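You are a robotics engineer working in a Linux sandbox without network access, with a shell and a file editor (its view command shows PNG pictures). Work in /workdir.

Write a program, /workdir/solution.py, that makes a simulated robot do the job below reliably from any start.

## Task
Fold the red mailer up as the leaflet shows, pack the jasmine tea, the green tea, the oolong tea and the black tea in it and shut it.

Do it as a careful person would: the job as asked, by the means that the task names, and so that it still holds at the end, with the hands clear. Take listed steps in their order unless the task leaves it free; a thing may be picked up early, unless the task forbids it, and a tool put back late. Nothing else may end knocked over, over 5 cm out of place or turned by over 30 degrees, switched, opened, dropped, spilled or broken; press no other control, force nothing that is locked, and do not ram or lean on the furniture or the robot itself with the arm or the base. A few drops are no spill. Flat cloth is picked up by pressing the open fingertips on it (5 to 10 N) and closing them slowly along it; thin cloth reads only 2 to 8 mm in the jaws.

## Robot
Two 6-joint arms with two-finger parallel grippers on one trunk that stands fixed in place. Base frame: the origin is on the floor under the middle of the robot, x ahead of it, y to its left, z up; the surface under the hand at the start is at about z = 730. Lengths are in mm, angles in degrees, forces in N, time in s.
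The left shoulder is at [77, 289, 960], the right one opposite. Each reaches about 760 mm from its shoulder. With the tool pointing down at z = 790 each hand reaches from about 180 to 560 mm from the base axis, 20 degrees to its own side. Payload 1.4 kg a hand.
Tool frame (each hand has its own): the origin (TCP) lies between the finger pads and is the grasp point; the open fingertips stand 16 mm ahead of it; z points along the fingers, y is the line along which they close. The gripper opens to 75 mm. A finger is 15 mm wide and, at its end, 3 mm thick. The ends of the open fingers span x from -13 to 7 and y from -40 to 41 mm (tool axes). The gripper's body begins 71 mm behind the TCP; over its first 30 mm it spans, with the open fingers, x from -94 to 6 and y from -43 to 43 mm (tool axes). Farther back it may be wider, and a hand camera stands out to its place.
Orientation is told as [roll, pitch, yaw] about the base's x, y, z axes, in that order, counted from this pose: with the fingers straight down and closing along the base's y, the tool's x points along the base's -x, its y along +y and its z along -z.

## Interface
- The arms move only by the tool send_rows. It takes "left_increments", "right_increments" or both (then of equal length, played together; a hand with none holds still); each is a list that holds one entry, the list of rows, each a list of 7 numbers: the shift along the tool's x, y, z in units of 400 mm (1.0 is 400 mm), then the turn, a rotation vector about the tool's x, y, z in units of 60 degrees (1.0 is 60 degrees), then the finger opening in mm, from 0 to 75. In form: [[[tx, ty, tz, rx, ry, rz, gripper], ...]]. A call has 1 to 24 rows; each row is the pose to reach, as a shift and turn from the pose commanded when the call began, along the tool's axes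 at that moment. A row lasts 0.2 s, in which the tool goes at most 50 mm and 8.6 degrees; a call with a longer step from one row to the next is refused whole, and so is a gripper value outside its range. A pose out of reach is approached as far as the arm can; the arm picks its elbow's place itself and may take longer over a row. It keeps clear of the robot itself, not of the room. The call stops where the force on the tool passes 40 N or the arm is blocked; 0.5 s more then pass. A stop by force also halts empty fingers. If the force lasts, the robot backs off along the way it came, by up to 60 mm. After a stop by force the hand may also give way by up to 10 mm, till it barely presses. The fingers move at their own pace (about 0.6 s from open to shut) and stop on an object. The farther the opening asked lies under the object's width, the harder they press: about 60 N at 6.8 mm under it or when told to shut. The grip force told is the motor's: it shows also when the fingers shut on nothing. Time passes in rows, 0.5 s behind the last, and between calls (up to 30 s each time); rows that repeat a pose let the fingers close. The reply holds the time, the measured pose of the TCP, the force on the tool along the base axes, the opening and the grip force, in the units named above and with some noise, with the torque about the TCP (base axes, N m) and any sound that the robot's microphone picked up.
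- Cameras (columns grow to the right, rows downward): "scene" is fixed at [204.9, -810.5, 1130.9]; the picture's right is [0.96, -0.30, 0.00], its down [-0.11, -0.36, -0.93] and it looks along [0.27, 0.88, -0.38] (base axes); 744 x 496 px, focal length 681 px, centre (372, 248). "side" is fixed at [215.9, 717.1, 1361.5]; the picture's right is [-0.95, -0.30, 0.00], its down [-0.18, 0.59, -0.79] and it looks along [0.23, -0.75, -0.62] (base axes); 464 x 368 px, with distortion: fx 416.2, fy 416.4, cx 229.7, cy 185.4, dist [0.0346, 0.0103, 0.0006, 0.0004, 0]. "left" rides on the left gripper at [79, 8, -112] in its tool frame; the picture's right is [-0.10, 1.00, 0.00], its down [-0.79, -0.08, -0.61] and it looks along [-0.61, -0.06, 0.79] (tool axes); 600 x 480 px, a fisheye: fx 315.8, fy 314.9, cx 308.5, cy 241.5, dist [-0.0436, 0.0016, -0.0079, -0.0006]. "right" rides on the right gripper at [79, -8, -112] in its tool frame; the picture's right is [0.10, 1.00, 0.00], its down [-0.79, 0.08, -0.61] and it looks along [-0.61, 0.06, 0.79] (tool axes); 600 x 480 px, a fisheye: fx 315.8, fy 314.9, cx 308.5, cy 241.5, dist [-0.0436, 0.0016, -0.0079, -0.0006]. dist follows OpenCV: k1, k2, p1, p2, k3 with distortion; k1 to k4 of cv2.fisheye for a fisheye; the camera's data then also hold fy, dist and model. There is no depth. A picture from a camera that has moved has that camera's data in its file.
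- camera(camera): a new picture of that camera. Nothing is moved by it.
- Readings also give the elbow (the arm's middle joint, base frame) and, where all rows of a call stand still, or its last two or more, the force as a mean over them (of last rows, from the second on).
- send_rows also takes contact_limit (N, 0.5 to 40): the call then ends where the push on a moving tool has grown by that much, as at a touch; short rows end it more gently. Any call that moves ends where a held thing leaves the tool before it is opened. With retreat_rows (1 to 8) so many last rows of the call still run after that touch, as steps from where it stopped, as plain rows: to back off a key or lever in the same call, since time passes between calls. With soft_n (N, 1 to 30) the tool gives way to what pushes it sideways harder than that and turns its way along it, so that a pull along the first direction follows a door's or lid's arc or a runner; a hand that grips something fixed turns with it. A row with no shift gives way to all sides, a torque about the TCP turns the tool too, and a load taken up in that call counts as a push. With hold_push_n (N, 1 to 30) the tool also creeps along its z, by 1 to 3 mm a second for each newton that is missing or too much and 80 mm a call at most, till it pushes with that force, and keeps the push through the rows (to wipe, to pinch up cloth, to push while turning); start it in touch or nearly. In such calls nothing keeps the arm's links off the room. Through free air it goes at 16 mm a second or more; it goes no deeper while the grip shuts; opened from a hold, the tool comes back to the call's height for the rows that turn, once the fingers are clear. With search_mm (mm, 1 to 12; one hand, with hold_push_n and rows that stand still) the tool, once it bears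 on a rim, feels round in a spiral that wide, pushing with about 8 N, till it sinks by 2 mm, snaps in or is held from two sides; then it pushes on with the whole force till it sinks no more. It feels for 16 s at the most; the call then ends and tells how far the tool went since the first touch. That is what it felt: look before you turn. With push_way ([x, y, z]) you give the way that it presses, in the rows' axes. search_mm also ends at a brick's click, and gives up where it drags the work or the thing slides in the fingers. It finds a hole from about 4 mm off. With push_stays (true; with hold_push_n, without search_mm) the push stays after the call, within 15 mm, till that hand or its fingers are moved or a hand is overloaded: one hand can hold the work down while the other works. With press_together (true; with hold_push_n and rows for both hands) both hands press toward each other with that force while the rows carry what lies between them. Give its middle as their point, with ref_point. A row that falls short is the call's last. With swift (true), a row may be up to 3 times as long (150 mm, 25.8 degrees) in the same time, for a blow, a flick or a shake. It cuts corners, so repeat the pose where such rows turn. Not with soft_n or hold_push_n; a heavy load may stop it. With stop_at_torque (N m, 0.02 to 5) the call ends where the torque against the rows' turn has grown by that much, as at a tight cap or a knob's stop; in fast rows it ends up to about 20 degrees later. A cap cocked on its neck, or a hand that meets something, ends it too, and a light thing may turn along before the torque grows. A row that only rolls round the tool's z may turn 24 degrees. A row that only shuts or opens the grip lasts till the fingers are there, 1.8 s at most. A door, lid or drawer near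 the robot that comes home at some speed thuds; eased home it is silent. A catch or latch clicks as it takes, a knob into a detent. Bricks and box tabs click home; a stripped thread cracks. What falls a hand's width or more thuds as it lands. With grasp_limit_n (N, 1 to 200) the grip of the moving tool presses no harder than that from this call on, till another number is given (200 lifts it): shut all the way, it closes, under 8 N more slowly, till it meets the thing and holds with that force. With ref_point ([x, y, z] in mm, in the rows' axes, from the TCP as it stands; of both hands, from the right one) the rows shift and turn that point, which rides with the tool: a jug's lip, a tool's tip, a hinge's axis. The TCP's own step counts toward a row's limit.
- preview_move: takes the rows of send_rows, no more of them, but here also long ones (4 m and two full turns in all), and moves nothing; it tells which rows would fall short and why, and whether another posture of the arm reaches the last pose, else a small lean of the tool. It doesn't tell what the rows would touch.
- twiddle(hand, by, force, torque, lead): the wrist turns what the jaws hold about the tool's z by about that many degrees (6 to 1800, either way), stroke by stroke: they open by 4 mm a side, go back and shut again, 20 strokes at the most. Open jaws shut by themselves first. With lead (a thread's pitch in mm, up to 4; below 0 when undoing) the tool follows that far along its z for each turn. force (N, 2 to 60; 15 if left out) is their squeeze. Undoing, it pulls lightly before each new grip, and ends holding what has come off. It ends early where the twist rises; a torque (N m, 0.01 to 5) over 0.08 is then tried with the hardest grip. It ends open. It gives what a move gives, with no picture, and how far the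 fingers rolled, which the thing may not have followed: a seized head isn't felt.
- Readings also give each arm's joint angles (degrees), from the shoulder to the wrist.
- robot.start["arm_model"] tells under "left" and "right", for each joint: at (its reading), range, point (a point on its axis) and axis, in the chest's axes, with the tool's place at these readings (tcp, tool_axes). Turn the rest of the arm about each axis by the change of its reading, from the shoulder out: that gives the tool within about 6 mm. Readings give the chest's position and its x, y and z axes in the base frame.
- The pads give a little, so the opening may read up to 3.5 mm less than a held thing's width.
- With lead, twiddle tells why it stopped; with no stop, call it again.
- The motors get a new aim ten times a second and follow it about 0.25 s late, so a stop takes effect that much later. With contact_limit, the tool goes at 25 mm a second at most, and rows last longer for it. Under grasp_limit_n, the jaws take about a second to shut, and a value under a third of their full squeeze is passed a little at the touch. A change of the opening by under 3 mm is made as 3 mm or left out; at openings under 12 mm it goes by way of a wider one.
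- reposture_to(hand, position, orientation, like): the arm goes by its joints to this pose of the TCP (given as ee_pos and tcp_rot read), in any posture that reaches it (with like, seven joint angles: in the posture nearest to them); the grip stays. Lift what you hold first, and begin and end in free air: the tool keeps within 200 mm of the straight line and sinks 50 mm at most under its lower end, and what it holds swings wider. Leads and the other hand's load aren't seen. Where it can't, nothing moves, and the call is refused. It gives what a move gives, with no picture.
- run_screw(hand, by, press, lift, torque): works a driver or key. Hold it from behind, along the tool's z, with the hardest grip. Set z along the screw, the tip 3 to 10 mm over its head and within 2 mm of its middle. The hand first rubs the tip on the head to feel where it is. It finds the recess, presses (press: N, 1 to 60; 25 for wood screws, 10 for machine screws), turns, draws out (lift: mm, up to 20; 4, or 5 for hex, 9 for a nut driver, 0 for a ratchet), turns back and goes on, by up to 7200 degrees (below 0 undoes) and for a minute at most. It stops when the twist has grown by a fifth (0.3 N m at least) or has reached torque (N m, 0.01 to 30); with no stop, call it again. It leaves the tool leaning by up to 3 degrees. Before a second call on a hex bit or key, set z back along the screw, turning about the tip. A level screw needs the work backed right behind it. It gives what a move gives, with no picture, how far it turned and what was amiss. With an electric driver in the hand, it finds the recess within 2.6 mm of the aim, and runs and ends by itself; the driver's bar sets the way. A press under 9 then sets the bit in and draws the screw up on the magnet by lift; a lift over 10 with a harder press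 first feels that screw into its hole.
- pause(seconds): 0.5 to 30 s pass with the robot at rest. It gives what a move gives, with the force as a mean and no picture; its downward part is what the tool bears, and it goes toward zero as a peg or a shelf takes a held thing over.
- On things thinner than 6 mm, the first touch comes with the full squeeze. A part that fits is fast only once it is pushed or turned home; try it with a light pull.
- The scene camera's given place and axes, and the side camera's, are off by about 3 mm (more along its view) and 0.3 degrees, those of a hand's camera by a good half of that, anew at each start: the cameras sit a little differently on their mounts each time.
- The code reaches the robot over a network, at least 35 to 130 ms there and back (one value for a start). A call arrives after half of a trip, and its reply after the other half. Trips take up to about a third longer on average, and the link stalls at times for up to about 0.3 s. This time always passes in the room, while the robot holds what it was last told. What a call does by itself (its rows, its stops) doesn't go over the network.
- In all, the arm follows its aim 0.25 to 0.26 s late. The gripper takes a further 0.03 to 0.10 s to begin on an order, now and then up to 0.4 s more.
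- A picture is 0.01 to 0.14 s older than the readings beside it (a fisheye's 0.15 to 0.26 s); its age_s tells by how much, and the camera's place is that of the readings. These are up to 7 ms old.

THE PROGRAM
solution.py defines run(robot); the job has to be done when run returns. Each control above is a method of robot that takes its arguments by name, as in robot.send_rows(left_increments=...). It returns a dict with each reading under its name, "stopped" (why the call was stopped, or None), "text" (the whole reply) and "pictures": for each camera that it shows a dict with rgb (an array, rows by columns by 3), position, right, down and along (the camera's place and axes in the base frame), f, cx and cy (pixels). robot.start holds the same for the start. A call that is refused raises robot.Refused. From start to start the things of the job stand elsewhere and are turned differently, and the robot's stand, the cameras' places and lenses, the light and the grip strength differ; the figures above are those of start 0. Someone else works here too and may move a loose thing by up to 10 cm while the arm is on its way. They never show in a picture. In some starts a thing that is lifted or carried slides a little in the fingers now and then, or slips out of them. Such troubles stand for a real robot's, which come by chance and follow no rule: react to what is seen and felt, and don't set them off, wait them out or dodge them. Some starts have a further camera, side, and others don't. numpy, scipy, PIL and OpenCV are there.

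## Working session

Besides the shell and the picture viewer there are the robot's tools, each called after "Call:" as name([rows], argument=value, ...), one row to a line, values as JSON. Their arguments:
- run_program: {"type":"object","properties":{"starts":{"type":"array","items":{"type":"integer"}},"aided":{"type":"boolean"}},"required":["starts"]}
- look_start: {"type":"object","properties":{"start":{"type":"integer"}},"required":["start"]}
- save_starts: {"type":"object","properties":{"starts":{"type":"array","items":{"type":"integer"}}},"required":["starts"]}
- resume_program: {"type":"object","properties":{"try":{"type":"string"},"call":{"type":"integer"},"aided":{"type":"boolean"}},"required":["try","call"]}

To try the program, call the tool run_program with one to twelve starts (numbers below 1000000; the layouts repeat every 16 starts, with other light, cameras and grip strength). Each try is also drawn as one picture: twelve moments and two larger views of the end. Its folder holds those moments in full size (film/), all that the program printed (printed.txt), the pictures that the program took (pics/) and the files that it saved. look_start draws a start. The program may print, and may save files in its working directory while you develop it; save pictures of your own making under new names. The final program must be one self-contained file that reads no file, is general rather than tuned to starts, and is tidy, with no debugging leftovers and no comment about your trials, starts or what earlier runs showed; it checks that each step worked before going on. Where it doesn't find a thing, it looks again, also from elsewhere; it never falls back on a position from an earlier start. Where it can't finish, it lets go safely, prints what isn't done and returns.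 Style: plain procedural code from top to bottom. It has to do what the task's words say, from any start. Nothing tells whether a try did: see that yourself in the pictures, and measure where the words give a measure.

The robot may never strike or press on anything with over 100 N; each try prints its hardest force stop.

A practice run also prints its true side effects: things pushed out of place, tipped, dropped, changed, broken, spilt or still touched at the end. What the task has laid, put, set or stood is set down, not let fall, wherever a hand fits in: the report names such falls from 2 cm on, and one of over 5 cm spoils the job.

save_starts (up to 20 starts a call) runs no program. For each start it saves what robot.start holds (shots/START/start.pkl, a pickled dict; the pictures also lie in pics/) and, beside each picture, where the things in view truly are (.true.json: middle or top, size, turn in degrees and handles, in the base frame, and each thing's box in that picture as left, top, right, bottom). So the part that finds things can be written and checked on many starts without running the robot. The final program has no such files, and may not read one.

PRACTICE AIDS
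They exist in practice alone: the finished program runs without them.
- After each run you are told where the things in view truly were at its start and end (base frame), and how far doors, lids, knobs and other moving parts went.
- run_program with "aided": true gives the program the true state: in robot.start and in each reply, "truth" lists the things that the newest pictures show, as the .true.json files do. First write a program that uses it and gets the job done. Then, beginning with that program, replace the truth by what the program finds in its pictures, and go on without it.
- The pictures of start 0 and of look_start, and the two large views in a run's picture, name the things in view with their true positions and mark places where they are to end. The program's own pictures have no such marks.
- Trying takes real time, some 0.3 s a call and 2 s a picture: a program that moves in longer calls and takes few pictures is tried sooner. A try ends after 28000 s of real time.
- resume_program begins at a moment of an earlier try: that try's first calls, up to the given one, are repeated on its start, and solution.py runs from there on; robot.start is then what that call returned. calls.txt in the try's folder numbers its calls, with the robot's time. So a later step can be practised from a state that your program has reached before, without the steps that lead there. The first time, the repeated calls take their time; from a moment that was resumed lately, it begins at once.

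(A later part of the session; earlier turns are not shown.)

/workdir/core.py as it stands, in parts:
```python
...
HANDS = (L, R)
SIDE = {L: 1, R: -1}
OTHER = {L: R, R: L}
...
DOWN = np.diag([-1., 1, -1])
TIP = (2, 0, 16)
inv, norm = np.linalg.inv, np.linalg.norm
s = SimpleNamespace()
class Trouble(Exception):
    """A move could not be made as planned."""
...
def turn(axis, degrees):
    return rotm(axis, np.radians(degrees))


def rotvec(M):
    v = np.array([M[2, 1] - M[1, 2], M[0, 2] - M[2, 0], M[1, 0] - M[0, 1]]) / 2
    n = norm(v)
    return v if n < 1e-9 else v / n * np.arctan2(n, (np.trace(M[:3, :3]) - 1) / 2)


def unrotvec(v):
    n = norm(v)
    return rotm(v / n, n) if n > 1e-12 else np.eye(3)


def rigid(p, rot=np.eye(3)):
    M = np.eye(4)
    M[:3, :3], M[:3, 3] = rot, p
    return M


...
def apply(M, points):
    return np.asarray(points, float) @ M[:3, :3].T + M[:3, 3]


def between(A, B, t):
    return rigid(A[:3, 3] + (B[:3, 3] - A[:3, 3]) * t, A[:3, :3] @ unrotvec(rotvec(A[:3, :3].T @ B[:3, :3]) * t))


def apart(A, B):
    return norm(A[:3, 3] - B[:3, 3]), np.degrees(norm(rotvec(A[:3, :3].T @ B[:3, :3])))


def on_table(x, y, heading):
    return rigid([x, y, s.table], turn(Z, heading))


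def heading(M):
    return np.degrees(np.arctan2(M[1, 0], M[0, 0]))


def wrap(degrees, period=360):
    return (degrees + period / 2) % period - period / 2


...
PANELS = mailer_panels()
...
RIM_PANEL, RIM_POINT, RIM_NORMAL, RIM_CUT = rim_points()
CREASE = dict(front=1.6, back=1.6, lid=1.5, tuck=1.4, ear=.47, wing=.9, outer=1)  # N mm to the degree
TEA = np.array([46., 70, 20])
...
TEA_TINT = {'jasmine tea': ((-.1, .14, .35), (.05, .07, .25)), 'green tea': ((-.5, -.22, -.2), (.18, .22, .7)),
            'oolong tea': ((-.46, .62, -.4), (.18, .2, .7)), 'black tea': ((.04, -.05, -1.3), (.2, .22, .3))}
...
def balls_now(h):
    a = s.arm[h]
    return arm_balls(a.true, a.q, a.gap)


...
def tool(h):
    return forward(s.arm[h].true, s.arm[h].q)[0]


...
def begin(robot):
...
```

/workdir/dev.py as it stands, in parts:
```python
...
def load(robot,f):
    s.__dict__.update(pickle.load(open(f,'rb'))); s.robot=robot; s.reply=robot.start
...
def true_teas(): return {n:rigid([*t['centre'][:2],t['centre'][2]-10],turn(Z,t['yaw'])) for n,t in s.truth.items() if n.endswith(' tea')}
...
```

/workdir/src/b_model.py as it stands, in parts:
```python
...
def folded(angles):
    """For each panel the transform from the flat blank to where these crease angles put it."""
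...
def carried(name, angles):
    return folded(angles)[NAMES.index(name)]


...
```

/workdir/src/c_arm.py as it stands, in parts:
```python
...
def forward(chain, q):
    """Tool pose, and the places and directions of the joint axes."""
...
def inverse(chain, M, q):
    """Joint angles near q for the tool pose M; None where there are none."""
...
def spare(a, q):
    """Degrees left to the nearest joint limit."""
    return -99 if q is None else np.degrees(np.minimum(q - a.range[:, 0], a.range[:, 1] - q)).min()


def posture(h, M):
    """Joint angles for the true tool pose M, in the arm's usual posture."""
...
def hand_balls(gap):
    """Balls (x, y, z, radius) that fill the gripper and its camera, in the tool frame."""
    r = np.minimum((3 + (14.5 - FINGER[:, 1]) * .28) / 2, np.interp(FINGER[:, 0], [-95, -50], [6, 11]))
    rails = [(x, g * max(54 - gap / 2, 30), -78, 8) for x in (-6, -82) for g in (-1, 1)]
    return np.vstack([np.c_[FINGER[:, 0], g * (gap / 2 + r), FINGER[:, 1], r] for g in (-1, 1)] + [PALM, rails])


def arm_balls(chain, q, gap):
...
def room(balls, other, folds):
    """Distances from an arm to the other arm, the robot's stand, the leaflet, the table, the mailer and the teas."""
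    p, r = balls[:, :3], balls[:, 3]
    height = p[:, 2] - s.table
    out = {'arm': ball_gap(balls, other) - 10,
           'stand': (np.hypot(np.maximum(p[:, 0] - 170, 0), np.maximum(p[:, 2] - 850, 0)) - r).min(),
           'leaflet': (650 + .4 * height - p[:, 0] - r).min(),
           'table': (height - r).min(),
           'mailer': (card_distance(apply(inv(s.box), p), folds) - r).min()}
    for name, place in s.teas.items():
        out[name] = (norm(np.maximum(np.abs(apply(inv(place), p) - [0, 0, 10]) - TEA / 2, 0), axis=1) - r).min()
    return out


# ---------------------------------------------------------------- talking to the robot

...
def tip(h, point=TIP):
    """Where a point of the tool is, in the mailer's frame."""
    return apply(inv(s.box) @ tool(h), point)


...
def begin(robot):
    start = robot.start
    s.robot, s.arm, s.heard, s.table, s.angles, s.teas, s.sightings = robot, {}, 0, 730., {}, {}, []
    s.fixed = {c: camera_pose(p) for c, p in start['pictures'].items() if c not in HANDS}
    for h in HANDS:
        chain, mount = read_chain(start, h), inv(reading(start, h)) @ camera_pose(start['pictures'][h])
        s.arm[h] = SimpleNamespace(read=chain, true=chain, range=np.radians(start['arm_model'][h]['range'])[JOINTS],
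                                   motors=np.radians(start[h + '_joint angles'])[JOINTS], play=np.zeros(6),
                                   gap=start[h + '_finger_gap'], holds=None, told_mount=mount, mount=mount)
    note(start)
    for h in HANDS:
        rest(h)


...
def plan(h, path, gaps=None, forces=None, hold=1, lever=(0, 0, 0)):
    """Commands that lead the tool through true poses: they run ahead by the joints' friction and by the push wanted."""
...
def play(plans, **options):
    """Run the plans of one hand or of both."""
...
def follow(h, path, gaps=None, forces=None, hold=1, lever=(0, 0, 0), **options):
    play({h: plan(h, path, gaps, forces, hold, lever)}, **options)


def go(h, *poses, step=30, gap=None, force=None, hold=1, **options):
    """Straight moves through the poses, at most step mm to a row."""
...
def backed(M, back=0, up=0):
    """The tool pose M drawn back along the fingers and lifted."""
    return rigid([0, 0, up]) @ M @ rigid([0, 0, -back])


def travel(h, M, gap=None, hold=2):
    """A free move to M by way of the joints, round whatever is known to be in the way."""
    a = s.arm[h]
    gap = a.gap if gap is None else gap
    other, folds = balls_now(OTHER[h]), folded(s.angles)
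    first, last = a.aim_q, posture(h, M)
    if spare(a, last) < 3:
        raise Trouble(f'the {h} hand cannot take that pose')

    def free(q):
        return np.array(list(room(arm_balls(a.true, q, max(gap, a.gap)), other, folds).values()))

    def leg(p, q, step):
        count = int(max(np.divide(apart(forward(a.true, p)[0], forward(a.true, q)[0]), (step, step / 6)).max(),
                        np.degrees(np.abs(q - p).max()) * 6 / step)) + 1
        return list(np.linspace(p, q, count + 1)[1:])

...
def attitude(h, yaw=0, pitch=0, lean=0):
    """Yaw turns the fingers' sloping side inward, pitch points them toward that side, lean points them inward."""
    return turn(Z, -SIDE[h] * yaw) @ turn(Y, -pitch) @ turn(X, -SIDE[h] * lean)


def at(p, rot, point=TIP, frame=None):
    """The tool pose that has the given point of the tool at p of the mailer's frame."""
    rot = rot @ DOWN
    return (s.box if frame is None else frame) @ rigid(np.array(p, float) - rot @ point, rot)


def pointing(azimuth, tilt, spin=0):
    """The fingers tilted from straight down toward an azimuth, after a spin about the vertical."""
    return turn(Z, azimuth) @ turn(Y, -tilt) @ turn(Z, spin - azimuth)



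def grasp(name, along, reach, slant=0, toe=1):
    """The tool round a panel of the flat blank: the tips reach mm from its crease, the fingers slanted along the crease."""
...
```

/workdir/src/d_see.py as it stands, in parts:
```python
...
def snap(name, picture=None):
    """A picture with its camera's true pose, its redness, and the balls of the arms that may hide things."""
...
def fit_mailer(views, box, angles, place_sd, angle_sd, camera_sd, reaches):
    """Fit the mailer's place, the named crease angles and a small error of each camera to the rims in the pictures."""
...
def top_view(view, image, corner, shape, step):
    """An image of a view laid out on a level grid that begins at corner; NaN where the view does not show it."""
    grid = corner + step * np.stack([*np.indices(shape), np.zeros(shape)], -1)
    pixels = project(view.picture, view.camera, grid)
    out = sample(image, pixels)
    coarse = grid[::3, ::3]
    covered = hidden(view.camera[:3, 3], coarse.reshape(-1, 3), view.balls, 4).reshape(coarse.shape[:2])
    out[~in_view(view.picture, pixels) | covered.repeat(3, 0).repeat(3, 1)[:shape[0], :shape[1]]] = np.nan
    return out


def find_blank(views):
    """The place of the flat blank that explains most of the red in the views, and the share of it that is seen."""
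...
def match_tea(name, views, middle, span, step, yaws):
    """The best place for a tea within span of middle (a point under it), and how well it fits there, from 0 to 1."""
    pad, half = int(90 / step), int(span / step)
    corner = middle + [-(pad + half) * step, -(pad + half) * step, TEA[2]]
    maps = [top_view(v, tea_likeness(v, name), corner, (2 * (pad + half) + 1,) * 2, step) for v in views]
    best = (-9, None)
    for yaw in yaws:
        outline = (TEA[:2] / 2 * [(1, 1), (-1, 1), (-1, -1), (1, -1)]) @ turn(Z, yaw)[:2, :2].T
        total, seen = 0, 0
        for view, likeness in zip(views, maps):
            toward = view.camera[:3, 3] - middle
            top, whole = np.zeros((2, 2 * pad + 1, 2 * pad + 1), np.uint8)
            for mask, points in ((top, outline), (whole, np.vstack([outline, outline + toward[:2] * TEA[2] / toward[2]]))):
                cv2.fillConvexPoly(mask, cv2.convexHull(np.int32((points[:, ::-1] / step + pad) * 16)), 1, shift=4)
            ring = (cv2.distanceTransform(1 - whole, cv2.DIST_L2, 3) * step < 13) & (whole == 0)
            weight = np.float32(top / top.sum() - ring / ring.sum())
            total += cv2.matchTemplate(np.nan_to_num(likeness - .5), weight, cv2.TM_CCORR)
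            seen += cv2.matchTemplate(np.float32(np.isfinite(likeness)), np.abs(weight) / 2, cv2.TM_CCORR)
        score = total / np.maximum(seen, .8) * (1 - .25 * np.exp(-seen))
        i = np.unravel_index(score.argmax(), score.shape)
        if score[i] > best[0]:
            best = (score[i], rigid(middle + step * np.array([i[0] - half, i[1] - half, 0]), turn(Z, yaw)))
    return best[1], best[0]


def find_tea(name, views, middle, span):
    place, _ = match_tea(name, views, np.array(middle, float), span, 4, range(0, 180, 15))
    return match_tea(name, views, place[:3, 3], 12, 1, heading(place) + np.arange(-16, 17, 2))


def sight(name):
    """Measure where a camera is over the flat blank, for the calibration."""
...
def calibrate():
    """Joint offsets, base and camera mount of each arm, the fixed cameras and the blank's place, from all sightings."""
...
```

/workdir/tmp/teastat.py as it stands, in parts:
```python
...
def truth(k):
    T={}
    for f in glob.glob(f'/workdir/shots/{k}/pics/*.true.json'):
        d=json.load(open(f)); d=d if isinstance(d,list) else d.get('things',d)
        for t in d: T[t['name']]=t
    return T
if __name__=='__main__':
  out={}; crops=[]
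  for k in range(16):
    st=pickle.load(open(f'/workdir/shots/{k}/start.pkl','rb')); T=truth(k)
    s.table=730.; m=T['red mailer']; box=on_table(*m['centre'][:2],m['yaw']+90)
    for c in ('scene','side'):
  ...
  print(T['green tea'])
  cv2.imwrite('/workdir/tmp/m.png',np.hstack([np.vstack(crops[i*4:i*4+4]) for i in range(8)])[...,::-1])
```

```bash
cd /workdir && cp src/e_job.py tmp/e_job_old.py && cat > src/e_job.py <<'EOF'


# ---------------------------------------------------------------- basic moves

def bend(name):
    return s.angles.get(name, 0)


def opening(h):
    return s.reply[h + '_finger_gap']


def aimed(h, azimuth, tilt, spin):
    """An attitude given for the left hand, mirrored for the right."""
    return pointing(SIDE[h] * azimuth, tilt, SIDE[h] * spin)


def park(h):
    travel(h, rigid([340, SIDE[h] * 390, 930], turn(Y, -20) @ turn(X, -SIDE[h] * 20) @ DOWN))


def grip(h, force):
    go(h, s.arm[h].aim, gap=[0], hold=2, grasp_limit_n=force)
    return opening(h)


def survey(hands, unsure=None, place=(4, 4, 2)):
    """Look, and bring the mailer's place and the named creases (name: how unsure) up to date."""
    fit = fit_mailer([snap(c) for c in (*s.fixed, *hands)], s.box, s.angles, place, unsure or {}, (1, .3), (12, 8, 6, 4, 3))
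    s.box, s.angles = fit.box, fit.angles
    return fit


def lever_pose(foot, inward, rot, roll, gap, up=0):
    """The hand with its inner fingertip on foot, rolled about that tip so that the outer finger rises."""
    side = np.sign((rot @ DOWN)[:, 1] @ inward)
    return at(np.array([*foot[:2], 2 + up]), turn(np.cross(Z, inward), roll) @ rot, (5, side * gap / 2, 16))


def wrench(h, foot, inward, width, rot, rolls):
    """Crease a flat flap with one hand: a fingertip pins the card at foot and the other finger lifts the flap's edge."""
    side = np.sign((rot @ DOWN)[:, 1] @ inward)
    foot, shift = np.array([*foot, 0.]), np.zeros(3)

    def pose(roll, gap, up=0):
        return lever_pose(foot + shift, inward, rot, roll, gap, up)

    travel(h, pose(0, 72, 25), 72)
    for top in rolls:
        for _ in range(3):
            go(h, pose(-1.6, 72, -1), step=8, gap=[72])
            go(h, pose(-1.6, 72), force=-20 * Z, lever=(2, side * 28, 16), hold=2)
            miss = (tip(h, (5, side * 36, 16)) - foot) * [1, 1, 0]
            if abs(miss @ inward) < 3 and norm(miss) < 9:
                break
            shift -= miss * .8
            go(h, pose(0, 72, 6), force=[np.zeros(3)])
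        go(h, pose(-1.6, width), gap=[0], lever=(2, side * 28, 16), hold=5, grasp_limit_n=8)
        roll = 0
        for wanted in (top / 2, top):
            gap = opening(h)
            if gap > .55 * width:
                roll = wanted
                go(h, pose(roll, gap), lever=(5, side * gap / 2, 16), hold=0)
        trace('top', h, (5, side * (opening(h) / 2 + 1), 16))
        go(h, pose(roll, 72, 3), gap=[72], force=np.zeros(3), hold=2)
        shift -= miss * .8
        go(h, pose(0, 72, 6), hold=0)
    go(h, pose(-10, 72, 55), hold=2)


def sprung(most):
    """Where a crease comes to rest after it has been bent that far."""
    return max(0, .58 * (most - 15))


def arc(name, along, radius, keys, point=TIP):
    """Tool poses that lead a point of the tool along a panel's outer face as it turns; keys are (angle, attitude)."""
    _, p, d, _ = PANELS[name]
    spot = np.array([*p, -1.]) + np.array([*d, 0]) * radius + np.abs([d[1], d[0], 0]) * along
    poses, forces = [], []
    for (a, A), (b, B) in zip(keys, keys[1:]):
        count = int(max(abs(b - a) / 11, np.degrees(norm(rotvec(A.T @ B))) / 6)) + 1
        for t in np.arange(len(poses) > 0, count + 1) / count:
            angle = a + (b - a) * t
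            C = carried(name, {**s.angles, name: angle})
            spring = max(0, angle - max(bend(name), sprung(max(k for k, _ in keys) if b < a else angle)))
            poses.append(at(apply(C, spot), A @ unrotvec(rotvec(A.T @ B) * t), point))
            forces.append(s.box[:3, :3] @ C[:3, 2] * CREASE[name.split()[-1]] * spring / radius)
    return poses, forces


def overfold(h, name, along, radius, keys, point=TIP):
    """Push a panel over with a fingertip, far enough for its crease to stay upright, and let it come back."""
    poses, forces = arc(name, along, radius, keys, point)
    top = int(np.argmax(norm(forces, axis=1))) + 1
    follow(h, poses[:top], forces=forces[:top], lever=point, hold=1)
    trace('over', h, point)
    follow(h, poses[top:], forces=forces[top:], lever=point, hold=0)
    s.angles[name] = max(bend(name), sprung(max(k for k, _ in keys)))


def sweep(h, name, along, radius, table):
    """Bring the shut fingers behind a flap from its free edge and overfold it; the table holds (angle, *attitude)."""
    angles, attitudes = zip(*[(row[0], aimed(h, *row[1:])) for row in table])
    start = max(angles[0], min(bend(name), 80) - 20)
    k = max(1, np.searchsorted(angles[:np.argmax(angles)], start + 1))
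    first = between(rigid(0, attitudes[k - 1]), rigid(0, attitudes[k]), (start - angles[k - 1]) / (angles[k] - angles[k - 1]))
    keys = [(start, first[:3, :3]), *zip(angles[k:], attitudes[k:])]
    inside, outside = (arc(name, along, r, keys)[0][0] for r in (radius, 62))
    travel(h, backed(outside, 10, 10), 0)
    go(h, outside, inside, step=12)
    overfold(h, name, along, radius, keys)
    go(h, backed(s.arm[h].aim, 55, 10), force=np.zeros(3), hold=2)


def mixed(first, last, t):
    return {n: first.get(n, 0) * (1 - t) + last.get(n, first.get(n, 0)) * t for n in {**first, **last}}


def clear_of_table(M, gap, height=8):
    """The tool pose M, lifted so far that the open hand keeps that height above the table."""
    balls = hand_balls(gap)
    return backed(M, up=max(0, s.table + height - (apply(M, balls[:, :3])[:, 2] - balls[:, 3]).min()))


def take(h, name, G, angles=None, way=None, gap=30, force=40):
    """Bring the open jaws round a panel, along the fingers or from the given way, and grip it with its creases at angles."""
    angles = {**s.angles, **(angles or {})}
    M = s.box @ carried(name, angles) @ G
    inside = clear_of_table(M, gap)
    outside = backed(inside, 40) if way is None else rigid(s.box[:3, :3] @ way) @ inside
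    travel(h, backed(outside, up=15), gap)
    go(h, backed(outside, up=3), inside, step=10, hold=2)
    go(h, inside, gap=[0], hold=1, grasp_limit_n=force)
    go(h, M, hold=1)
    trace('took', h)
    if not .7 < opening(h) < 12:
        raise Trouble(f'the {h} hand has missed the {name}')
    s.angles = angles
    s.arm[h].holds = name, G


def held_path(h, angles, box, count):
    name, G = s.arm[h].holds
    return [between(s.box, box, t) @ carried(name, mixed(s.angles, angles, t)) @ G for t in np.arange(1, count + 1) / count]


def swing(hands, angles, box=None, hold=1, down=0):
    """Bend creases to these angles, and slide the mailer to box, by the panels that the hands hold."""
    box = s.box if box is None else box
    count = int(max(sum(abs(v - bend(n)) for n, v in angles.items()) / 7, *np.divide(apart(s.box, box), (20, 4)))) + 1
    play({h: plan(h, held_path(h, angles, box, count), forces=[-Z * down], hold=hold) for h in hands})
    s.box = box
    s.angles.update(angles)
    trace('swung', hands[0])


def anchor(h, force=9):
    """Press the side that the hand holds down on the table."""
    go(h, s.arm[h].aim, force=-Z * force, lever=(2, 0, 42), hold=2)


def regrip(h, G, force):
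    """Loosen the jaws, turn them on the panel to the grasp G and grip again."""
    name = s.arm[h].holds[0]
    s.arm[h].holds = None
    go(h, s.arm[h].aim, gap=[14], hold=0)
    B = s.box @ carried(name, s.angles) @ G
    shift = rigid(TIP)
    follow(h, [between(s.arm[h].aim @ shift, B @ shift, t) @ inv(shift) for t in np.arange(1, 9) / 8])
    if grip(h, force) < .7:
        raise Trouble(f'the {h} hand has lost the {name}')
    s.arm[h].holds = name, G


def let_go(h, gap=30, back=45, up=10):
    """Stop pushing, open the jaws and draw them back."""
    a = s.arm[h]
    a.holds = None
    if a.force.any():
        go(h, a.aim, force=np.zeros(3), hold=1)
    go(h, a.aim, gap=[gap], hold=0)
    go(h, backed(a.aim, back, up), step=15, hold=1)


def trace(*what):
    pass
EOF
cat > src/f_steps.py <<'EOF'


# ---------------------------------------------------------------- finding things

def find_and_calibrate():
    s.box, _ = find_blank([snap(c, s.robot.start['pictures'][c]) for c in s.fixed])
    for h in HANDS:
        park(h)
    views = [snap(c) for c in s.fixed]
    s.box = fit_mailer(views, find_blank(views)[0], {}, (10, 10, 4), {}, (3, .3), (12, 8, 6, 6)).box
    for c in s.fixed:
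        sight(c)
    middle = apply(s.box, [50, 0, 0])
    shift = np.clip((middle - [440, 0, 0]) * [.6, .6, 0], [-35, -70, 0], [25, 70, 0])
    for h in HANDS:
        for x, y, z, yaw, pitch, lean in ((430, 150, 860, -10, 15, 40), (440, 60, 830, 10, 20, 0), (400, -20, 820, 45, 40, 5),
                                          (330, 60, 830, 95, 5, 0), (430, 70, 810, 90, 42, -5), (450, 140, 810, 30, 0, 25)):
            poses = [at(shift * k + [x, SIDE[h] * y, z], attitude(h, yaw, pitch, lean), frame=np.eye(4)) for k in (1, .5, 0)]
            travel(h, max(poses, key=lambda M: min(ease(h, [M]), 10)), 60, hold=3)
            if sight(h) and len(s.sightings) % 2 == 0:
                calibrate()
        park(h)
    worst = calibrate()
    trace(f'calibrated {len(s.sightings)} {worst:.1f} {s.box[:3, 3]} {heading(s.box):.1f}')


def find_teas(names):
    for h in HANDS:
        travel(h, rigid([335, SIDE[h] * 300, 920], turn(Y, -3) @ DOWN), 75, hold=3)
    views = [snap(c) for c in (*s.fixed, *HANDS)]
    for name in names:
        s.teas[name], quality = find_tea(name, views, (450, 0, s.table), (280, 520))
        trace(f'{name} {s.teas[name][:2, 3]} {heading(s.teas[name]):.0f} {quality:.2f}')
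    for h in HANDS:
        park(h)


# ---------------------------------------------------------------- the teas

def tea_grasps():
    """Ways to hold a tea across its width, as tool poses in its frame, each with how unhandy it is."""
    return [(at(turn(Z, yaw) @ [pitch / 5, 0, 5], turn(Z, yaw) @ turn(Y, -pitch) @ turn(X, lean), frame=np.eye(4)),
             abs(pitch - 10) / 15 + abs(lean) / 3, at(turn(Z, yaw) @ [pitch / 5, 0, 5], turn(Z, yaw) @ turn(Y, -pitch), frame=np.eye(4)))
            for yaw in (90, -90) for pitch in (0, 15, 30, 42) for lean in (0, 10, -10, 20, -20)]


def plan_tea(name, goals):
    """The hand, grasp and goal that serve best to move a tea; goals are (place, how unwelcome, hands, steepest pitch)."""
    place, best = s.teas[name], (-99,)
    for h in HANDS:
        for G, unhandy, level in tea_grasps():
            if 14 - unhandy > best[0]:
                pick = min(ease(h, [place @ G, backed(place @ G, 35, 25)], 72, name), 14) - unhandy
                for goal, unwelcome in goals:
                    for flip in (0, 180) if pick - unwelcome > best[0] else ():
                        M = goal @ rigid(0, turn(Z, flip)) @ level
                        score = min(pick + unhandy, ease(h, [M, backed(M, 30)], 58, name, True)) - unhandy - unwelcome
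                        best = max(best, (score, h, G, level, goal @ rigid(0, turn(Z, flip))), key=lambda b: b[0])
    trace(f'plan {name} {best[0]:.0f} {best[1]}')
    return best


def move_tea(name, goals):
    """Pick a tea up and set it down on the best of the goals."""
    for _ in range(4):
        score, h, G, level, goal = plan_tea(name, goals)
        if score < -6:
            raise Trouble(f'the {name} is out of reach')
        park(OTHER[h])
        travel(h, backed(s.teas[name] @ G, 35, 25), 72, hold=3)
        place, quality = find_tea(name, [snap(h)], s.teas[name][:3, 3], (130, 130))
        place = place @ rigid(0, turn(Z, 180 * (abs(wrap(heading(place) - heading(s.teas[name]))) > 90)))
        moved, s.teas[name] = apart(place, s.teas[name]), place
        trace(f'close {name} {place[:2, 3]} {heading(place):.0f} {quality:.2f} {moved[0]:.0f}')
        if moved[0] < 20 and moved[1] < 15:
            break
    a = s.arm[h]
    go(h, backed(place @ G, 30, 5), place @ G, step=10, hold=2)
    if not 38 < grip(h, 10) < 52:
        raise Trouble(f'the {h} hand has missed the {name}')
    trace('tea', h)
    del s.teas[name]
    a.holds = name, level
    go(h, backed(a.aim, up=40), step=15)
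    M = goal @ level
    height = 78 + s.table - goal[2, 3] if norm((goal - s.box)[:2, 3]) < 80 else 35
    travel(h, backed(M, up=height), hold=3)
    trace('above', h)
    go(h, backed(M, up=8), step=12, hold=1)
    go(h, backed(M, up=-1), step=3, hold=2)
    trace('down', h)
    a.holds, s.teas[name] = None, goal
    go(h, a.aim, gap=[57], hold=0)
    go(h, backed(a.aim, up=height), step=15, hold=1)


def station(y, heading, x=405):
    return on_table(x, y, heading)


def work_room():
    """A map, 4 mm to the pixel, of how far each spot of the table is from where the mailer and the hands will go."""
    mask = np.ones((240, 360), np.uint8)
    blank = [panel[3] for panel in PANELS.values()]
    left, right, wing, walls = ([(u0, v0), (u1, v0), (u1, v1), (u0, v1)] for u0, u1, v0, v1 in (
        (-30, 40, 200, 248), (-30, 40, -248, -200), (155, 215, 130, 200), (-115, 115, -190, 190)))
    first, second = station(40, 6, s.work_x), station(45, 18, s.work_x)
    uses = [(between(s.box, first, t), blank + [left]) for t in np.linspace(0, 1, 15)] + [(first, [right]), (second, blank + [wing])]
    for box, shapes in uses + [(station(*p), [walls]) for p in ((35, 10), (-10, 20), (35, -13), (-25, 14))]:
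        for shape in shapes:
            points = apply(box, np.c_[shape, np.zeros(len(shape))])
            cv2.fillPoly(mask, [np.int32((points[:, 1::-1] + [720, 0]) * 4)], 0, shift=4)
    return cv2.distanceTransform(mask, cv2.DIST_L2, 5) * 4


def tea_outline(place):
    return apply(place, [(x, y, 0) for x in (-23, 0, 23) for y in (-35, 0, 35)])


def make_room():
    """Move the teas that lie where the folding needs room a little aside."""
    blank = apply(s.box, RIM_POINT)
    s.far = max(640, blank[:, 0].max() + 10)
    s.work_x = np.clip(min(s.far - 285, max(372, blank[:, 0].min() + 110)), 355, 405)
    known = np.vstack([blank] + [tea_outline(place) for place in s.teas.values()])
    low, high = known.min(0), known.max(0)
    free = work_room()

    def clearance(place):
        i = np.clip((tea_outline(place)[:, :2] + [0, 720]) / 4 + .5, 0, [239, 359]).astype(int)
        return free[i[:, 0], i[:, 1]].min()

    for name in sorted(s.teas, key=lambda n: clearance(s.teas[n])):
        place = s.teas[name]
        if clearance(place) < 8:
            goals = []
            for x in np.arange(max(low[0] + 40, 270), high[0] - 30, 15):
                for y in np.arange(low[1] + 14, 480, 15):
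                    goal = on_table(x, y, np.degrees(np.arctan2(y - np.sign(y) * 300, x - 60)) * (y > 0) + 90)
                    near = min(norm((goal - M)[:2, 3]) for n, M in s.teas.items() if n != name)
                    goals.append((goal, norm((goal - place)[:2, 3]) / 100 + max(0, 20 - clearance(goal)) / 2 + max(0, 100 - near) / 3))
            goals = sorted(goals, key=lambda g: g[1])[:40:4]
            move_tea(name, [(goal, unwelcome - goals[0][1]) for goal, unwelcome in goals])


# ---------------------------------------------------------------- the folding

def hold(h, place):
    """The hand takes its own side of the mailer, the other lets go, and the mailer is slid to place and pressed down."""
    if not s.arm[h].holds:
        if h in s.latched:
            take(h, 'floor', at([0, SIDE[h] * 89, 35], turn(Y, -35), frame=np.eye(4)), way=(-10, 0, 40), force=20)
        else:
            take(h, h + ' inner', grasp(h + ' inner', -10, 30, 25))
    if s.arm[OTHER[h]].holds:
        let_go(OTHER[h])
    park(OTHER[h])
    swing([h], {}, place, down=2)
    anchor(h)


def lift_side(side):
    """Give the flat inner wall of a side its first bend."""
    g, name = SIDE[side], side + ' inner'
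    foot, inward = (0, g * 151), -g * Y
    options = []
    for h in HANDS:
        for yaw in (0, 180):
            for pitch in (25, 17, 33, 10, 41):
                rot = turn(Z, yaw) @ turn(Y, -pitch)
                poses = [lever_pose(foot, inward, rot, *k) for k in ((-10, 72, 55), (0, 72), (23, 56), (46, 44))]
                options.append((min(ease(h, poses, 72), 14) - abs(pitch - 25) / 8 - 2 * (h != side) - 20 * bool(s.arm[h].holds), h, rot))
    score, h, rot = max(options, key=lambda o: o[0])
    trace(f'lift {side} {h} {score:.0f}')
    if not s.arm[OTHER[h]].holds:
        park(OTHER[h])
    wrench(h, foot, inward, 62, rot, (46, 46))
    s.angles[name] = 30
    survey([h], {name: 15, side + ' top': 2})


def take_side(side, goal):
    """Grip the bent inner wall of a side and slide the mailer toward goal, as far as the arm goes."""
    g, name = SIDE[side], side + ' inner'
    angles = {**s.angles, name: max(48, bend(name))}
    options = []
    for h in HANDS:
        for toe in (1, -1):
            for slant in (25, 12, 38, 0):
                G = grasp(name, 0, 27, slant * toe, toe)
                M = carried(name, angles) @ G
                least, way = ease(h, [backed(s.box @ rigid([0, g * 36, 0]) @ M, up=20)]), 0
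                for t in np.linspace(0, 1, 11):
                    here = ease(h, [between(s.box, goal, t) @ M], 5)
                    if min(here, least) < 6:
                        break
                    least, way = min(least, here), t
                crank = goal @ carried(name, {name: 80, side + ' top': 55}) @ G
                options.append((way * 30 + min(least, 14) + (way == 1) * np.clip(ease(h, [crank], 5), 0, 14) - abs(slant - 22) / 8
                                - 3 * (h != side) - 40 * bool(s.arm[h].holds), h, G, way))
    score, h, G, way = max(options, key=lambda o: o[0])
    trace(f'take {side} {h} {score:.0f} {way}')
    if not s.arm[OTHER[h]].holds:
        park(OTHER[h])
    take(h, name, G, angles, (0, g * 36, 0), 36)
    swing([h], {name: 56}, between(s.box, goal, way))
    return h, way == 1


def curl_side(side):
    """Bend the inner wall of a side up, bring the mailer to the middle by it and crease it well."""
    goal, name = station(40, 6, s.work_x), side + ' inner'
    if side == R:
        goal = s.box
    if bend(name) < 20:
        lift_side(side)
    for _ in range(4):
        h, there = take_side(side, goal)
        if there and h == side:
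            break
        let_go(h)
        s.angles[name] = 38
        survey([h], {name: 15})
    swing([h], {name: 80, side + ' top': 55})
    swing([h], {name: 56, side + ' top': 0})


def raise_back():
    """Crease the left wing, and by it crank the back wall far over."""
    wing = 'left wing'
    hold(R, station(45, 18, s.work_x))
    rots = [turn(Y, -pitch) for pitch in (32, 38, 44)]
    rot = max(rots, key=lambda r: min(ease(L, [lever_pose((180, 75), -Y, r, *k) for k in ((0, 72), (42, 44))], 72), 10))
    travel(L, lever_pose((180, 75), -Y, rot, -10, 72, 55), 72, hold=3)
    survey([L])
    wrench(L, (180, 75), -Y, 57, rot, (42, 42))
    s.angles[wing] = 27
    survey([L], {wing: 10})
    take(L, wing, grasp(wing, 182, 25, -15), {wing: 48}, (0, 36, 0), 36)
    swing([L], {'back': 30, wing: 30})
    swing([L], {'back': 70, wing: 8})
    swing(HANDS, {}, station(-12, 20, 402))
    anchor(R)
    regrip(L, grasp(wing, 187, 22, -58), 50)
    swing([L], {'back': 110, wing: 3})
    swing([L], {'back': 142, wing: 0})
    swing([L], {'back': 76, wing: -4})
    let_go(L, back=60)
    s.angles.update({'back': 66, wing: 10})
    survey([L], {'back': 10, 'lid': 4, wing: 8})


def raise_front():
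    """Crease the front wall, push it over, and press it down hard enough for it to stand upright."""
    hold(R, station(35, 10, 402))
    rot = attitude(L, 90, 25)
    travel(L, lever_pose((-50, 50), X, rot, -10, 72, 55), 72, hold=3)
    survey([L], {'back': 3})
    wrench(L, (-50, 50), X, 64, rot, (24, 34, 34))
    s.angles['front'] = 22
    survey([L], {'front': 15})
    rot, point = attitude(L, 90, 20, 0), (2, -18, 16)
    rot = turn(Z, -90) @ turn(Y, -20) @ turn(X, 25)
    travel(L, at([-130, 40, 25], rot, point), 36)
    go(L, at([-120, 40, 9], rot, point), step=10)
    overfold(L, 'front', 40, 45, [(11, rot), (90, rot), (143, turn(Z, -90) @ turn(Y, -20) @ turn(X, 12)), (100, rot)], point)
    go(L, backed(s.arm[L].aim, 40, 30), force=np.zeros(3), hold=2)
    s.angles['front'] = 73
    survey([L], {'front': 10})
    A, B = aimed(L, 0, 30, -90), aimed(L, 0, 10, -90)
    poses, forces = arc('front', 30, 50, [(62, A), (100, A), (143, B)])
    travel(L, backed(poses[0], 15, 15), 0)
    go(L, poses[0], step=10)
    follow(L, poses, forces=forces, lever=TIP, hold=0)
    go(L, arc('front', 30, 50, [(140, B), (158, B)])[0][-1], force=s.box[:3, :3] @ [.3, 0, -.95] * 26, step=4, lever=TIP, hold=11)
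    trace('forced', L)
    go(L, poses[-1], force=forces[-1], lever=TIP, step=5, hold=0)
    follow(L, poses[:1:-1], forces=np.zeros(3), hold=0)
    go(L, backed(s.arm[L].aim, 30, 20), hold=2)
    s.angles.update({'front': 88, 'left front ear': -25, 'right front ear': -25})
    survey([L], {'front': 6, 'left front ear': 10, 'right front ear': 10, 'back': 3})


def fold_front_ear(h):
    name = h + ' front ear'
    sweep(h, name, -85, 35, [(-46, -10, 15, -85), (20, -45, 45, -105), (90, -100, 40, -95), (168, -110, 40, -95), (110, -100, 40, -95)])
    s.angles['front'] -= 12
    survey([h], {name: 10, 'front': 8})


def fold_back_ear(h, most):
    name = h + ' back ear'
    table = [(-18, -150, 45, 90), (30, -90, 45, 30), (90, -45, 40, 35)]
    sweep(h, name, 87, 36, table + ([(168, -10, 50, 20), (110, -45, 42, 30)] if most > 150 else [(most, -38, 42, 32), (70, -55, 42, 33)]))
    s.angles['back'] -= 12 * (most > 150)
    survey([h], {name: 10, 'back': 8})


def right_front(h):
    """Push the front wall upright again."""
    rot = aimed(h, 0, 30, -90)
    keys = [(min(62, bend('front') - 8), rot), (96, rot), (78, rot)]
    first = arc('front', SIDE[h] * 40, 45, keys)[0][0]
    travel(h, backed(first, 15, 15), 0)
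    go(h, first, step=10)
    overfold(h, 'front', SIDE[h] * 40, 45, keys)
    s.angles['front'] = 89
    go(h, backed(s.arm[h].aim, 30, 40), force=np.zeros(3), hold=2)


def astride(h, v, z, tilt, u=34, point=TIP):
    return at([u, SIDE[h] * v, z], turn(X, -SIDE[h] * tilt) @ turn(Y, -54), point)


def raise_side(h):
    """Carry the outer wall of a side upright once, so that it stays raised."""
    if not s.arm[h].holds:
        take(h, h + ' inner', grasp(h + ' inner', -10, 30, 25))
    for outer, inner in ((30, 45), (60, 28), (94, 12), (50, 45)):
        swing([h], {h + ' outer': outer, h + ' inner': inner}, hold=0)
    let_go(h, back=25, up=28)
    s.angles.update({h + ' outer': 38, h + ' inner': 52})


def roll_side(h):
    """Scoop the side up between the open jaws, roll its inner wall in over the ears and rock it home."""
    throat = (13, 0, -72)
    travel(h, astride(h, 186, 54, 50, 34), 48, hold=3)
    survey([h], {h + ' outer': 8, h + ' inner': 8, 'front': 4, 'back': 4})
    for v, z, tilt, gap in ((160, 59, 50, 48), (130, 68, 50, 48), (103, 68, 48, 50), (74, 62, 45, 52), (73, 50, 31, 46),
                            (74, 42, 17, 39), (76.5, 36, 6, 32), (84.5, 31, 0, 15)):
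        go(h, astride(h, v, z, tilt), gap=gap, step=10, hold=0)
        trace(str((v, z)), h)
        if tilt == 45 and not s.latched:
            swing([OTHER[h]], {'back': 89}, down=6)
    heard = s.heard
    go(h, astride(h, 86, 62, 0, -44, throat), step=4, lever=throat, hold=0)
    go(h, astride(h, 86, 62, -9, -44, throat), step=4, force=-Z * 12, lever=throat, hold=0)
    for force in (20, 24, 27, 30, 32):
        follow(h, [astride(h, 86, 62, -roll, -44, throat) for roll in (12, 15, 15, 12, 9, 6, 6, 9, 12)], forces=[-Z * force], lever=throat)
        trace(str(force), h, throat)
        if s.heard >= heard + 2:
            s.latched.add(h)
            break
    go(h, s.arm[h].aim, force=np.zeros(3), lever=throat)
    go(h, astride(h, 89, 72, 0, -44, throat), gap=[30], lever=throat, hold=0)
    go(h, backed(s.arm[h].aim, up=45), hold=2)
    s.angles.update({h + ' outer': 90, h + ' top': 85, h + ' inner': 95, h + ' front ear': 90, h + ' back ear': 90})
    survey([h], {'front': 4, 'back': 4})
    if h not in s.latched:
        raise Trouble(f'the {h} wall has not clicked home')


def fold_ears():
    hold(R, station(-10, 20, 402))
    survey([L], {'back': 3})
    fold_front_ear(L)
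    fold_back_ear(L, 168)
    hold(L, station(30, -15))
    survey([R], {'back': 3})
    fold_back_ear(R, 108)
    fold_front_ear(R)
    right_front(R)
    survey([R], {'right back ear': 5, 'back': 5, 'front': 4})


def left_wall():
    take(R, 'right back ear', grasp('right back ear', 90, 34, -36))
    swing([R], {'back': 77}, down=6)
    raise_side(L)
    roll_side(L)


def right_wall():
    hold(L, station(-25, 14))
    survey([R], {'right back ear': 5, 'back': 4})
    sweep(R, 'right back ear', 97, 36, [(0, -50, 46, -95), (168, -50, 46, -95), (110, -50, 46, -95)])
    survey([R], {'right back ear': 8, 'back': 4})
    raise_side(R)
    roll_side(R)


def pack():
    hold(R, station(0, 0))
    let_go(R)
    survey(HANDS, {'back': 2, 'lid': 3})
    stacks = {1: 0, -1: 0}
    while len(s.packed) < 4:
        g = min(stacks, key=stacks.get)
        name = max((n for n in s.teas if n not in s.packed), key=lambda n: g * s.teas[n][1, 3])
        move_tea(name, [(s.box @ rigid([-2, g * 39, 2 + 20 * stacks[g]]), 0)])
        stacks[g] += 1
        s.packed.add(name)
EOF
python - <<'EOF'
p='/workdir/src/c_arm.py'; t=open(p).read()
t=t.replace("'leaflet': (650 + .4 * height","'leaflet': (s.far + .4 * height")
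t=t.replace("""    s.fixed = {c:""","""    s.far, s.latched, s.packed = 650, set(), set()
    s.fixed = {c:""")
t=t.replace('''# ---------------------------------------------------------------- talking''','''def ease(h, poses, gap=40, but=None, mailer=False):
    """How well an arm takes these poses: the least of the degrees to a joint's limit and the mm to anything in the way."""
    a, q, least = s.arm[h], None, 99
    folds = folded(s.angles)[:None if mailer else 1]
    for M in poses:
        q = posture(h, M) if q is None else inverse(a.true, M, q)
        if spare(a, q) < 0:
            return -99
        gaps = room(arm_balls(a.true, q, gap), np.array([[0, 0, 0, 0.]]), folds)
        least = min(least, spare(a, q), np.degrees(q[2]) - 38, gaps['stand'], gaps['leaflet'], gaps['mailer'] + 11 if mailer else 99,
                    *(gaps[name] + 9 for name in s.teas if name != but))
    return least


# ---------------------------------------------------------------- talking''').replace("return out\n\n\ndef ease","return out\n\n\ndef ease")
t=t.replace("""    def free(q):
        return np.array(list(room(arm_balls(a.true, q, max(gap, a.gap)), other, folds).values()))
""","""    def free(q):
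        balls = arm_balls(a.true, q, max(gap, a.gap, 46 * bool(a.holds)))
        if a.holds:
            corners = apply(forward(a.true, q)[0] @ inv(a.holds[1]), [(x, y, 10) for x in (-13, 13) for y in (-25, 0, 25)])
            balls = np.vstack([balls, np.c_[corners, np.full(6, 12)]])
        return np.array(list(room(balls, other, folds).values()))
""")
t=t.replace("""    if spare(a, last) < 3:
""","""    if norm(first - (last if last is not None else 0)) < .01 and gap == a.gap:
        return
    if spare(a, last) < 3:
""")
open(p,'w').write(t)
p='/workdir/src/d_see.py'; t=open(p).read()
t=t.replace("pad, half = int(90 / step), int(span / step)","pad, half = int(90 / step), np.array(span) // step")
t=t.replace("corner = middle + [-(pad + half) * step, -(pad + half) * step, TEA[2]]","corner = middle + [*(-(pad + half) * step), TEA[2]]")
t=t.replace("corner, (2 * (pad + half) + 1,) * 2, step)","corner, 2 * (pad + half) + 1, step)")
t=t.replace("np.array([i[0] - half, i[1] - half, 0])","np.array([*(i - half), 0])")
t=t.replace("place[:3, 3], 12, 1,","place[:3, 3], (12, 12), 1,")
open(p,'w').write(t)
EOF
cat build.py
```

```text
import glob
src=''.join(open(f).read() for f in sorted(glob.glob('/workdir/src/[a-z]_*.py')))
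open('/workdir/core.py','w').write(src)
```

```bash
cd /workdir && python - <<'EOF'
p='/workdir/src/f_steps.py'; t=open(p).read()
t=t.replace("""    rot, point = attitude(L, 90, 20, 0), (2, -18, 16)
    rot = turn(Z, -90) @ turn(Y, -20) @ turn(X, 25)
""","""    rot, point = attitude(L, 90, 20, -25), (2, -18, 16)
""").replace("(143, turn(Z, -90) @ turn(Y, -20) @ turn(X, 12))","(155, attitude(L, 90, 20, -10))")
open(p,'w').write(t)
EOF
python build.py; cat > tmp/dryall.py <<'EOF'
import sys; sys.path.insert(0,'/workdir'); sys.path.insert(0,'/workdir/tmp')
import core,pickle,traceback,time
from core import *
from teastat import truth
np.set_printoptions(precision=0,suppress=True,linewidth=200)
log={}
def send(plans,**kw):
    for h,rows in plans.items():
        a=s.arm[h]; worst={}; other=balls_now(OTHER[h]); F=folded(s.angles)
        for r in rows:
            b=arm_balls(a.true,r.q,r.gap); d=room(b[b[:,3]>4],other,F)
            sp=np.degrees(np.minimum(r.told-a.range[:,0],a.range[:,1]-r.told)); d['j%d'%(sp.argmin()+1)]=sp.min(); d['reach']=np.degrees(r.q[2])-40
            for k,v in d.items(): worst[k]=min(worst.get(k,999),v)
        a.q=a.motors=r.q; a.gap=r.gap
        st=[f for f in traceback.extract_stack() if f.filename.endswith('core.py') and f.name not in('send','follow','go','play','grip','anchor')]
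        key='>'.join(f.name for f in st[:3])+f':{st[0].lineno} '+h[0]
        for k,v in worst.items():
            if v<{'table':0,'mailer':-99 if st[-1].name in('swing','wrench','overfold','anchor') or a.holds else -5,'arm':3}.get(k,5) and not (k.endswith('tea') and 'move_tea' in key and v>-12): log.setdefault(key,{})[k[:5]]=min(round(v),log.get(key,{}).get(k[:5],99))
    s.calls+=1; s.rows+=len(rows)
    s.heard+=2
core.send=send
def rest(h,lift=0):
    a=s.arm[h]; a.command=forward(a.read,a.motors)[0]; a.aim,a.aim_q,a.force,a.way,a.lost=tool(h),a.q,np.zeros(3),np.zeros(6),False
core.rest=rest
def opening(h):
    n=[f.name for f in traceback.extract_stack()]
    return 52 if 'wrench' in n else 45 if 'move_tea' in n else 2
core.opening=opening
core.survey=lambda *a,**k:None
core.snap=lambda *a,**k:None
core.sight=lambda *a:False
core.calibrate=lambda:0
core.find_blank=lambda v:(s.true_box,1)
core.fit_mailer=lambda *a:SimpleNamespace(box=s.true_box)
core.find_tea=lambda name,*a:(s.teas.get(name,s.true_teas[name]),1)
notes=[]
core.trace=lambda tag,*a:notes.append(tag) if tag.split()[0] in('plan','lift','take') else None
def setup(k):
    st=pickle.load(open(f'/workdir/shots/{k}/start.pkl','rb')); T=truth(k)
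    class Rb: start=st
    begin(Rb); s.calls=s.rows=0; m=T['red mailer']; s.true_box=on_table(*m['centre'][:2],m['yaw']+90)
    s.true_teas={n:on_table(*t['centre'][:2],t['yaw']) for n,t in T.items() if n.endswith(' tea')}
STEPS=['find_and_calibrate()','find_teas(TEA_TINT)','make_room()','curl_side(L)','curl_side(R)','raise_back()','raise_front()','fold_ears()','left_wall()','right_wall()','pack()']
if __name__=='__main__':
  n=int(sys.argv[1])
  for k in map(int,sys.argv[2:]):
    setup(k); log.clear(); notes.clear(); t0=time.time()
    try:
        for st in STEPS[:n]: exec(st,core.__dict__)
    except Trouble as e: notes.append(f'ERR {e} {[(f.name,f.lineno) for f in traceback.extract_tb(sys.exc_info()[2])][2:]}')
    print('==',k,s.calls,'calls',s.rows,'rows %.0fs'%(time.time()-t0),'x',int(s.__dict__.get('work_x',0)),'|'.join(notes).replace(' tea',''))
    for key,v in log.items(): print('    ',key,v)
EOF
cd tmp; export OMP_NUM_THREADS=1; (python dryall.py 5 0 1 2 3 4 5 6 7 > d1.txt 2>&1 & python dryall.py 5 8 9 10 11 12 13 14 15 > d2.txt 2>&1; wait); cat d1.txt d2.txt
```

```text
== 0 94 calls 686 rows 5s x 405 plan green 13 right|plan oolong 14 left|plan jasmine 14 left|lift left left 14|take left left 58 1.0|lift right right 14|take right right 58 1.0
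== 1 85 calls 616 rows 4s x 355 plan green 14 right|plan oolong 14 left|lift left left 14|take left left 57 1.0|lift right right 14|take right right 58 1.0
== 2 86 calls 663 rows 4s x 388 plan jasmine 10 left|plan oolong 13 left|lift left right 12|take left left 57 1.0|lift right right 14|take right right 58 1.0
== 3 75 calls 546 rows 3s x 391 plan oolong 13 left|lift left left 14|take left left 58 1.0|lift right right 14|take right right 58 1.0
== 4 84 calls 605 rows 3s x 355 plan jasmine 14 left|plan oolong 14 left|lift left left 12|take left left 57 1.0|lift right right 14|take right right 58 1.0
== 5 86 calls 645 rows 4s x 372 plan green 12 left|plan black 13 right|lift left left 14|take left left 58 1.0|lift right right 14|take right right 58 1.0
== 6 75 calls 543 rows 3s x 372 plan jasmine 14 left|lift left left 14|take left left 58 1.0|lift right right 14|take right right 58 1.0
Traceback (most recent call last):
  File "/workdir/tmp/dryall.py", line 49, in <module>
    for st in STEPS[:n]: exec(st,core.__dict__)
                         ~~~~^^^^^^^^^^^^^^^^^^
  File "<string>", line 1, in <module>
  File "/workdir/core.py", line 1256, in curl_side
    swing([h], {name: 80, side + ' top': 55})
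    ~~~~~^^^^^^^^^^^^^^^^^^^^^^^^^^^^^^^^^^^^
  File "/workdir/core.py", line 997, in swing
    play({h: plan(h, held_path(h, angles, box, count), forces=[-Z * down], hold=hold) for h in hands})
                     ~~~~~~~~~^^^^^^^^^^^^^^^^^^^^^^^
  File "/workdir/core.py", line 989, in held_path
    name, G = s.arm[h].holds
    ^^^^^^^
TypeError: cannot unpack non-iterable NoneType object
== 8 86 calls 643 rows 5s x 355 plan jasmine 14 left|plan green 13 right|lift left left 14|take left left 57 1.0|lift right right 14|take right right 58 1.0
== 9 84 calls 614 rows 3s x 403 plan jasmine 14 left|plan oolong 14 left|lift left left 14|take left left 58 1.0|lift right right 14|take right right 58 1.0
== 10 75 calls 546 rows 3s x 403 plan oolong 14 left|lift left left 14|take left left 58 1.0|lift right right 14|take right right 58 1.0
Traceback (most recent call last):
  File "/workdir/tmp/dryall.py", line 49, in <module>
    for st in STEPS[:n]: exec(st,core.__dict__)
                         ~~~~^^^^^^^^^^^^^^^^^^
  File "<string>", line 1, in <module>
  File "/workdir/core.py", line 1256, in curl_side
    swing([h], {name: 80, side + ' top': 55})
    ~~~~~^^^^^^^^^^^^^^^^^^^^^^^^^^^^^^^^^^^^
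  File "/workdir/core.py", line 997, in swing
    play({h: plan(h, held_path(h, angles, box, count), forces=[-Z * down], hold=hold) for h in hands})
                     ~~~~~~~~~^^^^^^^^^^^^^^^^^^^^^^^
  File "/workdir/core.py", line 989, in held_path
    name, G = s.arm[h].holds
    ^^^^^^^
TypeError: cannot unpack non-iterable NoneType object
```

```bash
cd /workdir/tmp && sed -i 's/    except Trouble as e: notes/    except Exception as e: notes/' dryall.py && export OMP_NUM_THREADS=1; (python dryall.py 5 7 11 12 > d1.txt 2>&1 & python dryall.py 11 13 14 15 > d2.txt 2>&1; wait); cat d1.txt d2.txt
```

```text
== 7 74 calls 488 rows 3s x 398 plan green 14 right|lift left left 14|take left left 19 0.2|take left left 1 0|take left left 1 0|take left left 1 0|ERR cannot unpack non-iterable NoneType object [('curl_side', 1256), ('swing', 997), ('held_path', 989)]
     curl_side>take_side>take:1250 l {'stand': -11}
== 11 84 calls 600 rows 3s x 367 plan jasmine 13 left|plan oolong 14 left|lift left right -0|take left left -1 0|take left left -1 0|take left left -1 0|take left left -1 0|ERR cannot unpack non-iterable NoneType object [('curl_side', 1256), ('swing', 997), ('held_path', 989)]
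     curl_side>lift_side>wrench:1248 r {'stand': 2}
     curl_side>take_side>take:1250 l {'stand': 1}
     curl_side>let_go:1253 l {'j6': 5}
== 12 77 calls 587 rows 3s x 382 plan jasmine 14 left|lift left right 12|take left left 58 1.0|lift right right 14|take right right 58 1.0
== 13 118 calls 834 rows 5s x 392 plan jasmine 1 left|plan black 14 right|plan oolong 14 left|lift left left 14|take left left 58 1.0|lift right right 14|take right right 58 1.0|ERR the left hand cannot reach that far [('raise_back', 1271), ('take', 978), ('go', 476), ('follow', 466), ('plan', 435)]
     make_room>move_tea:1175 l {'reach': 4}
     make_room>move_tea>travel:1175 l {'reach': 4}
     raise_back>take>travel:1271 l {'reach': -17}
== 14 184 calls 1273 rows 6s x 355 plan jasmine 13 left|plan oolong 14 left|lift left left 14|take left left 57 1.0|lift right right 14|take right right 58 1.0|ERR the right hand cannot take that pose [('fold_ears', 1392), ('fold_back_ear', 1325), ('sweep', 955), ('travel', 493)]
     raise_back>take:1271 l {'oolon': 3}
     fold_ears>hold>take:1390 l {'stand': -15}
== 15 195 calls 1347 rows 6s x 355 plan jasmine 14 left|plan oolong 13 left|plan green 14 right|lift left left 14|take left left 57 1.0|lift right right 14|take right right 58 1.0|ERR the right hand cannot take that pose [('fold_ears', 1392), ('fold_back_ear', 1325), ('sweep', 955), ('travel', 493)]
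     fold_ears>hold>take:1390 l {'stand': -15}
```

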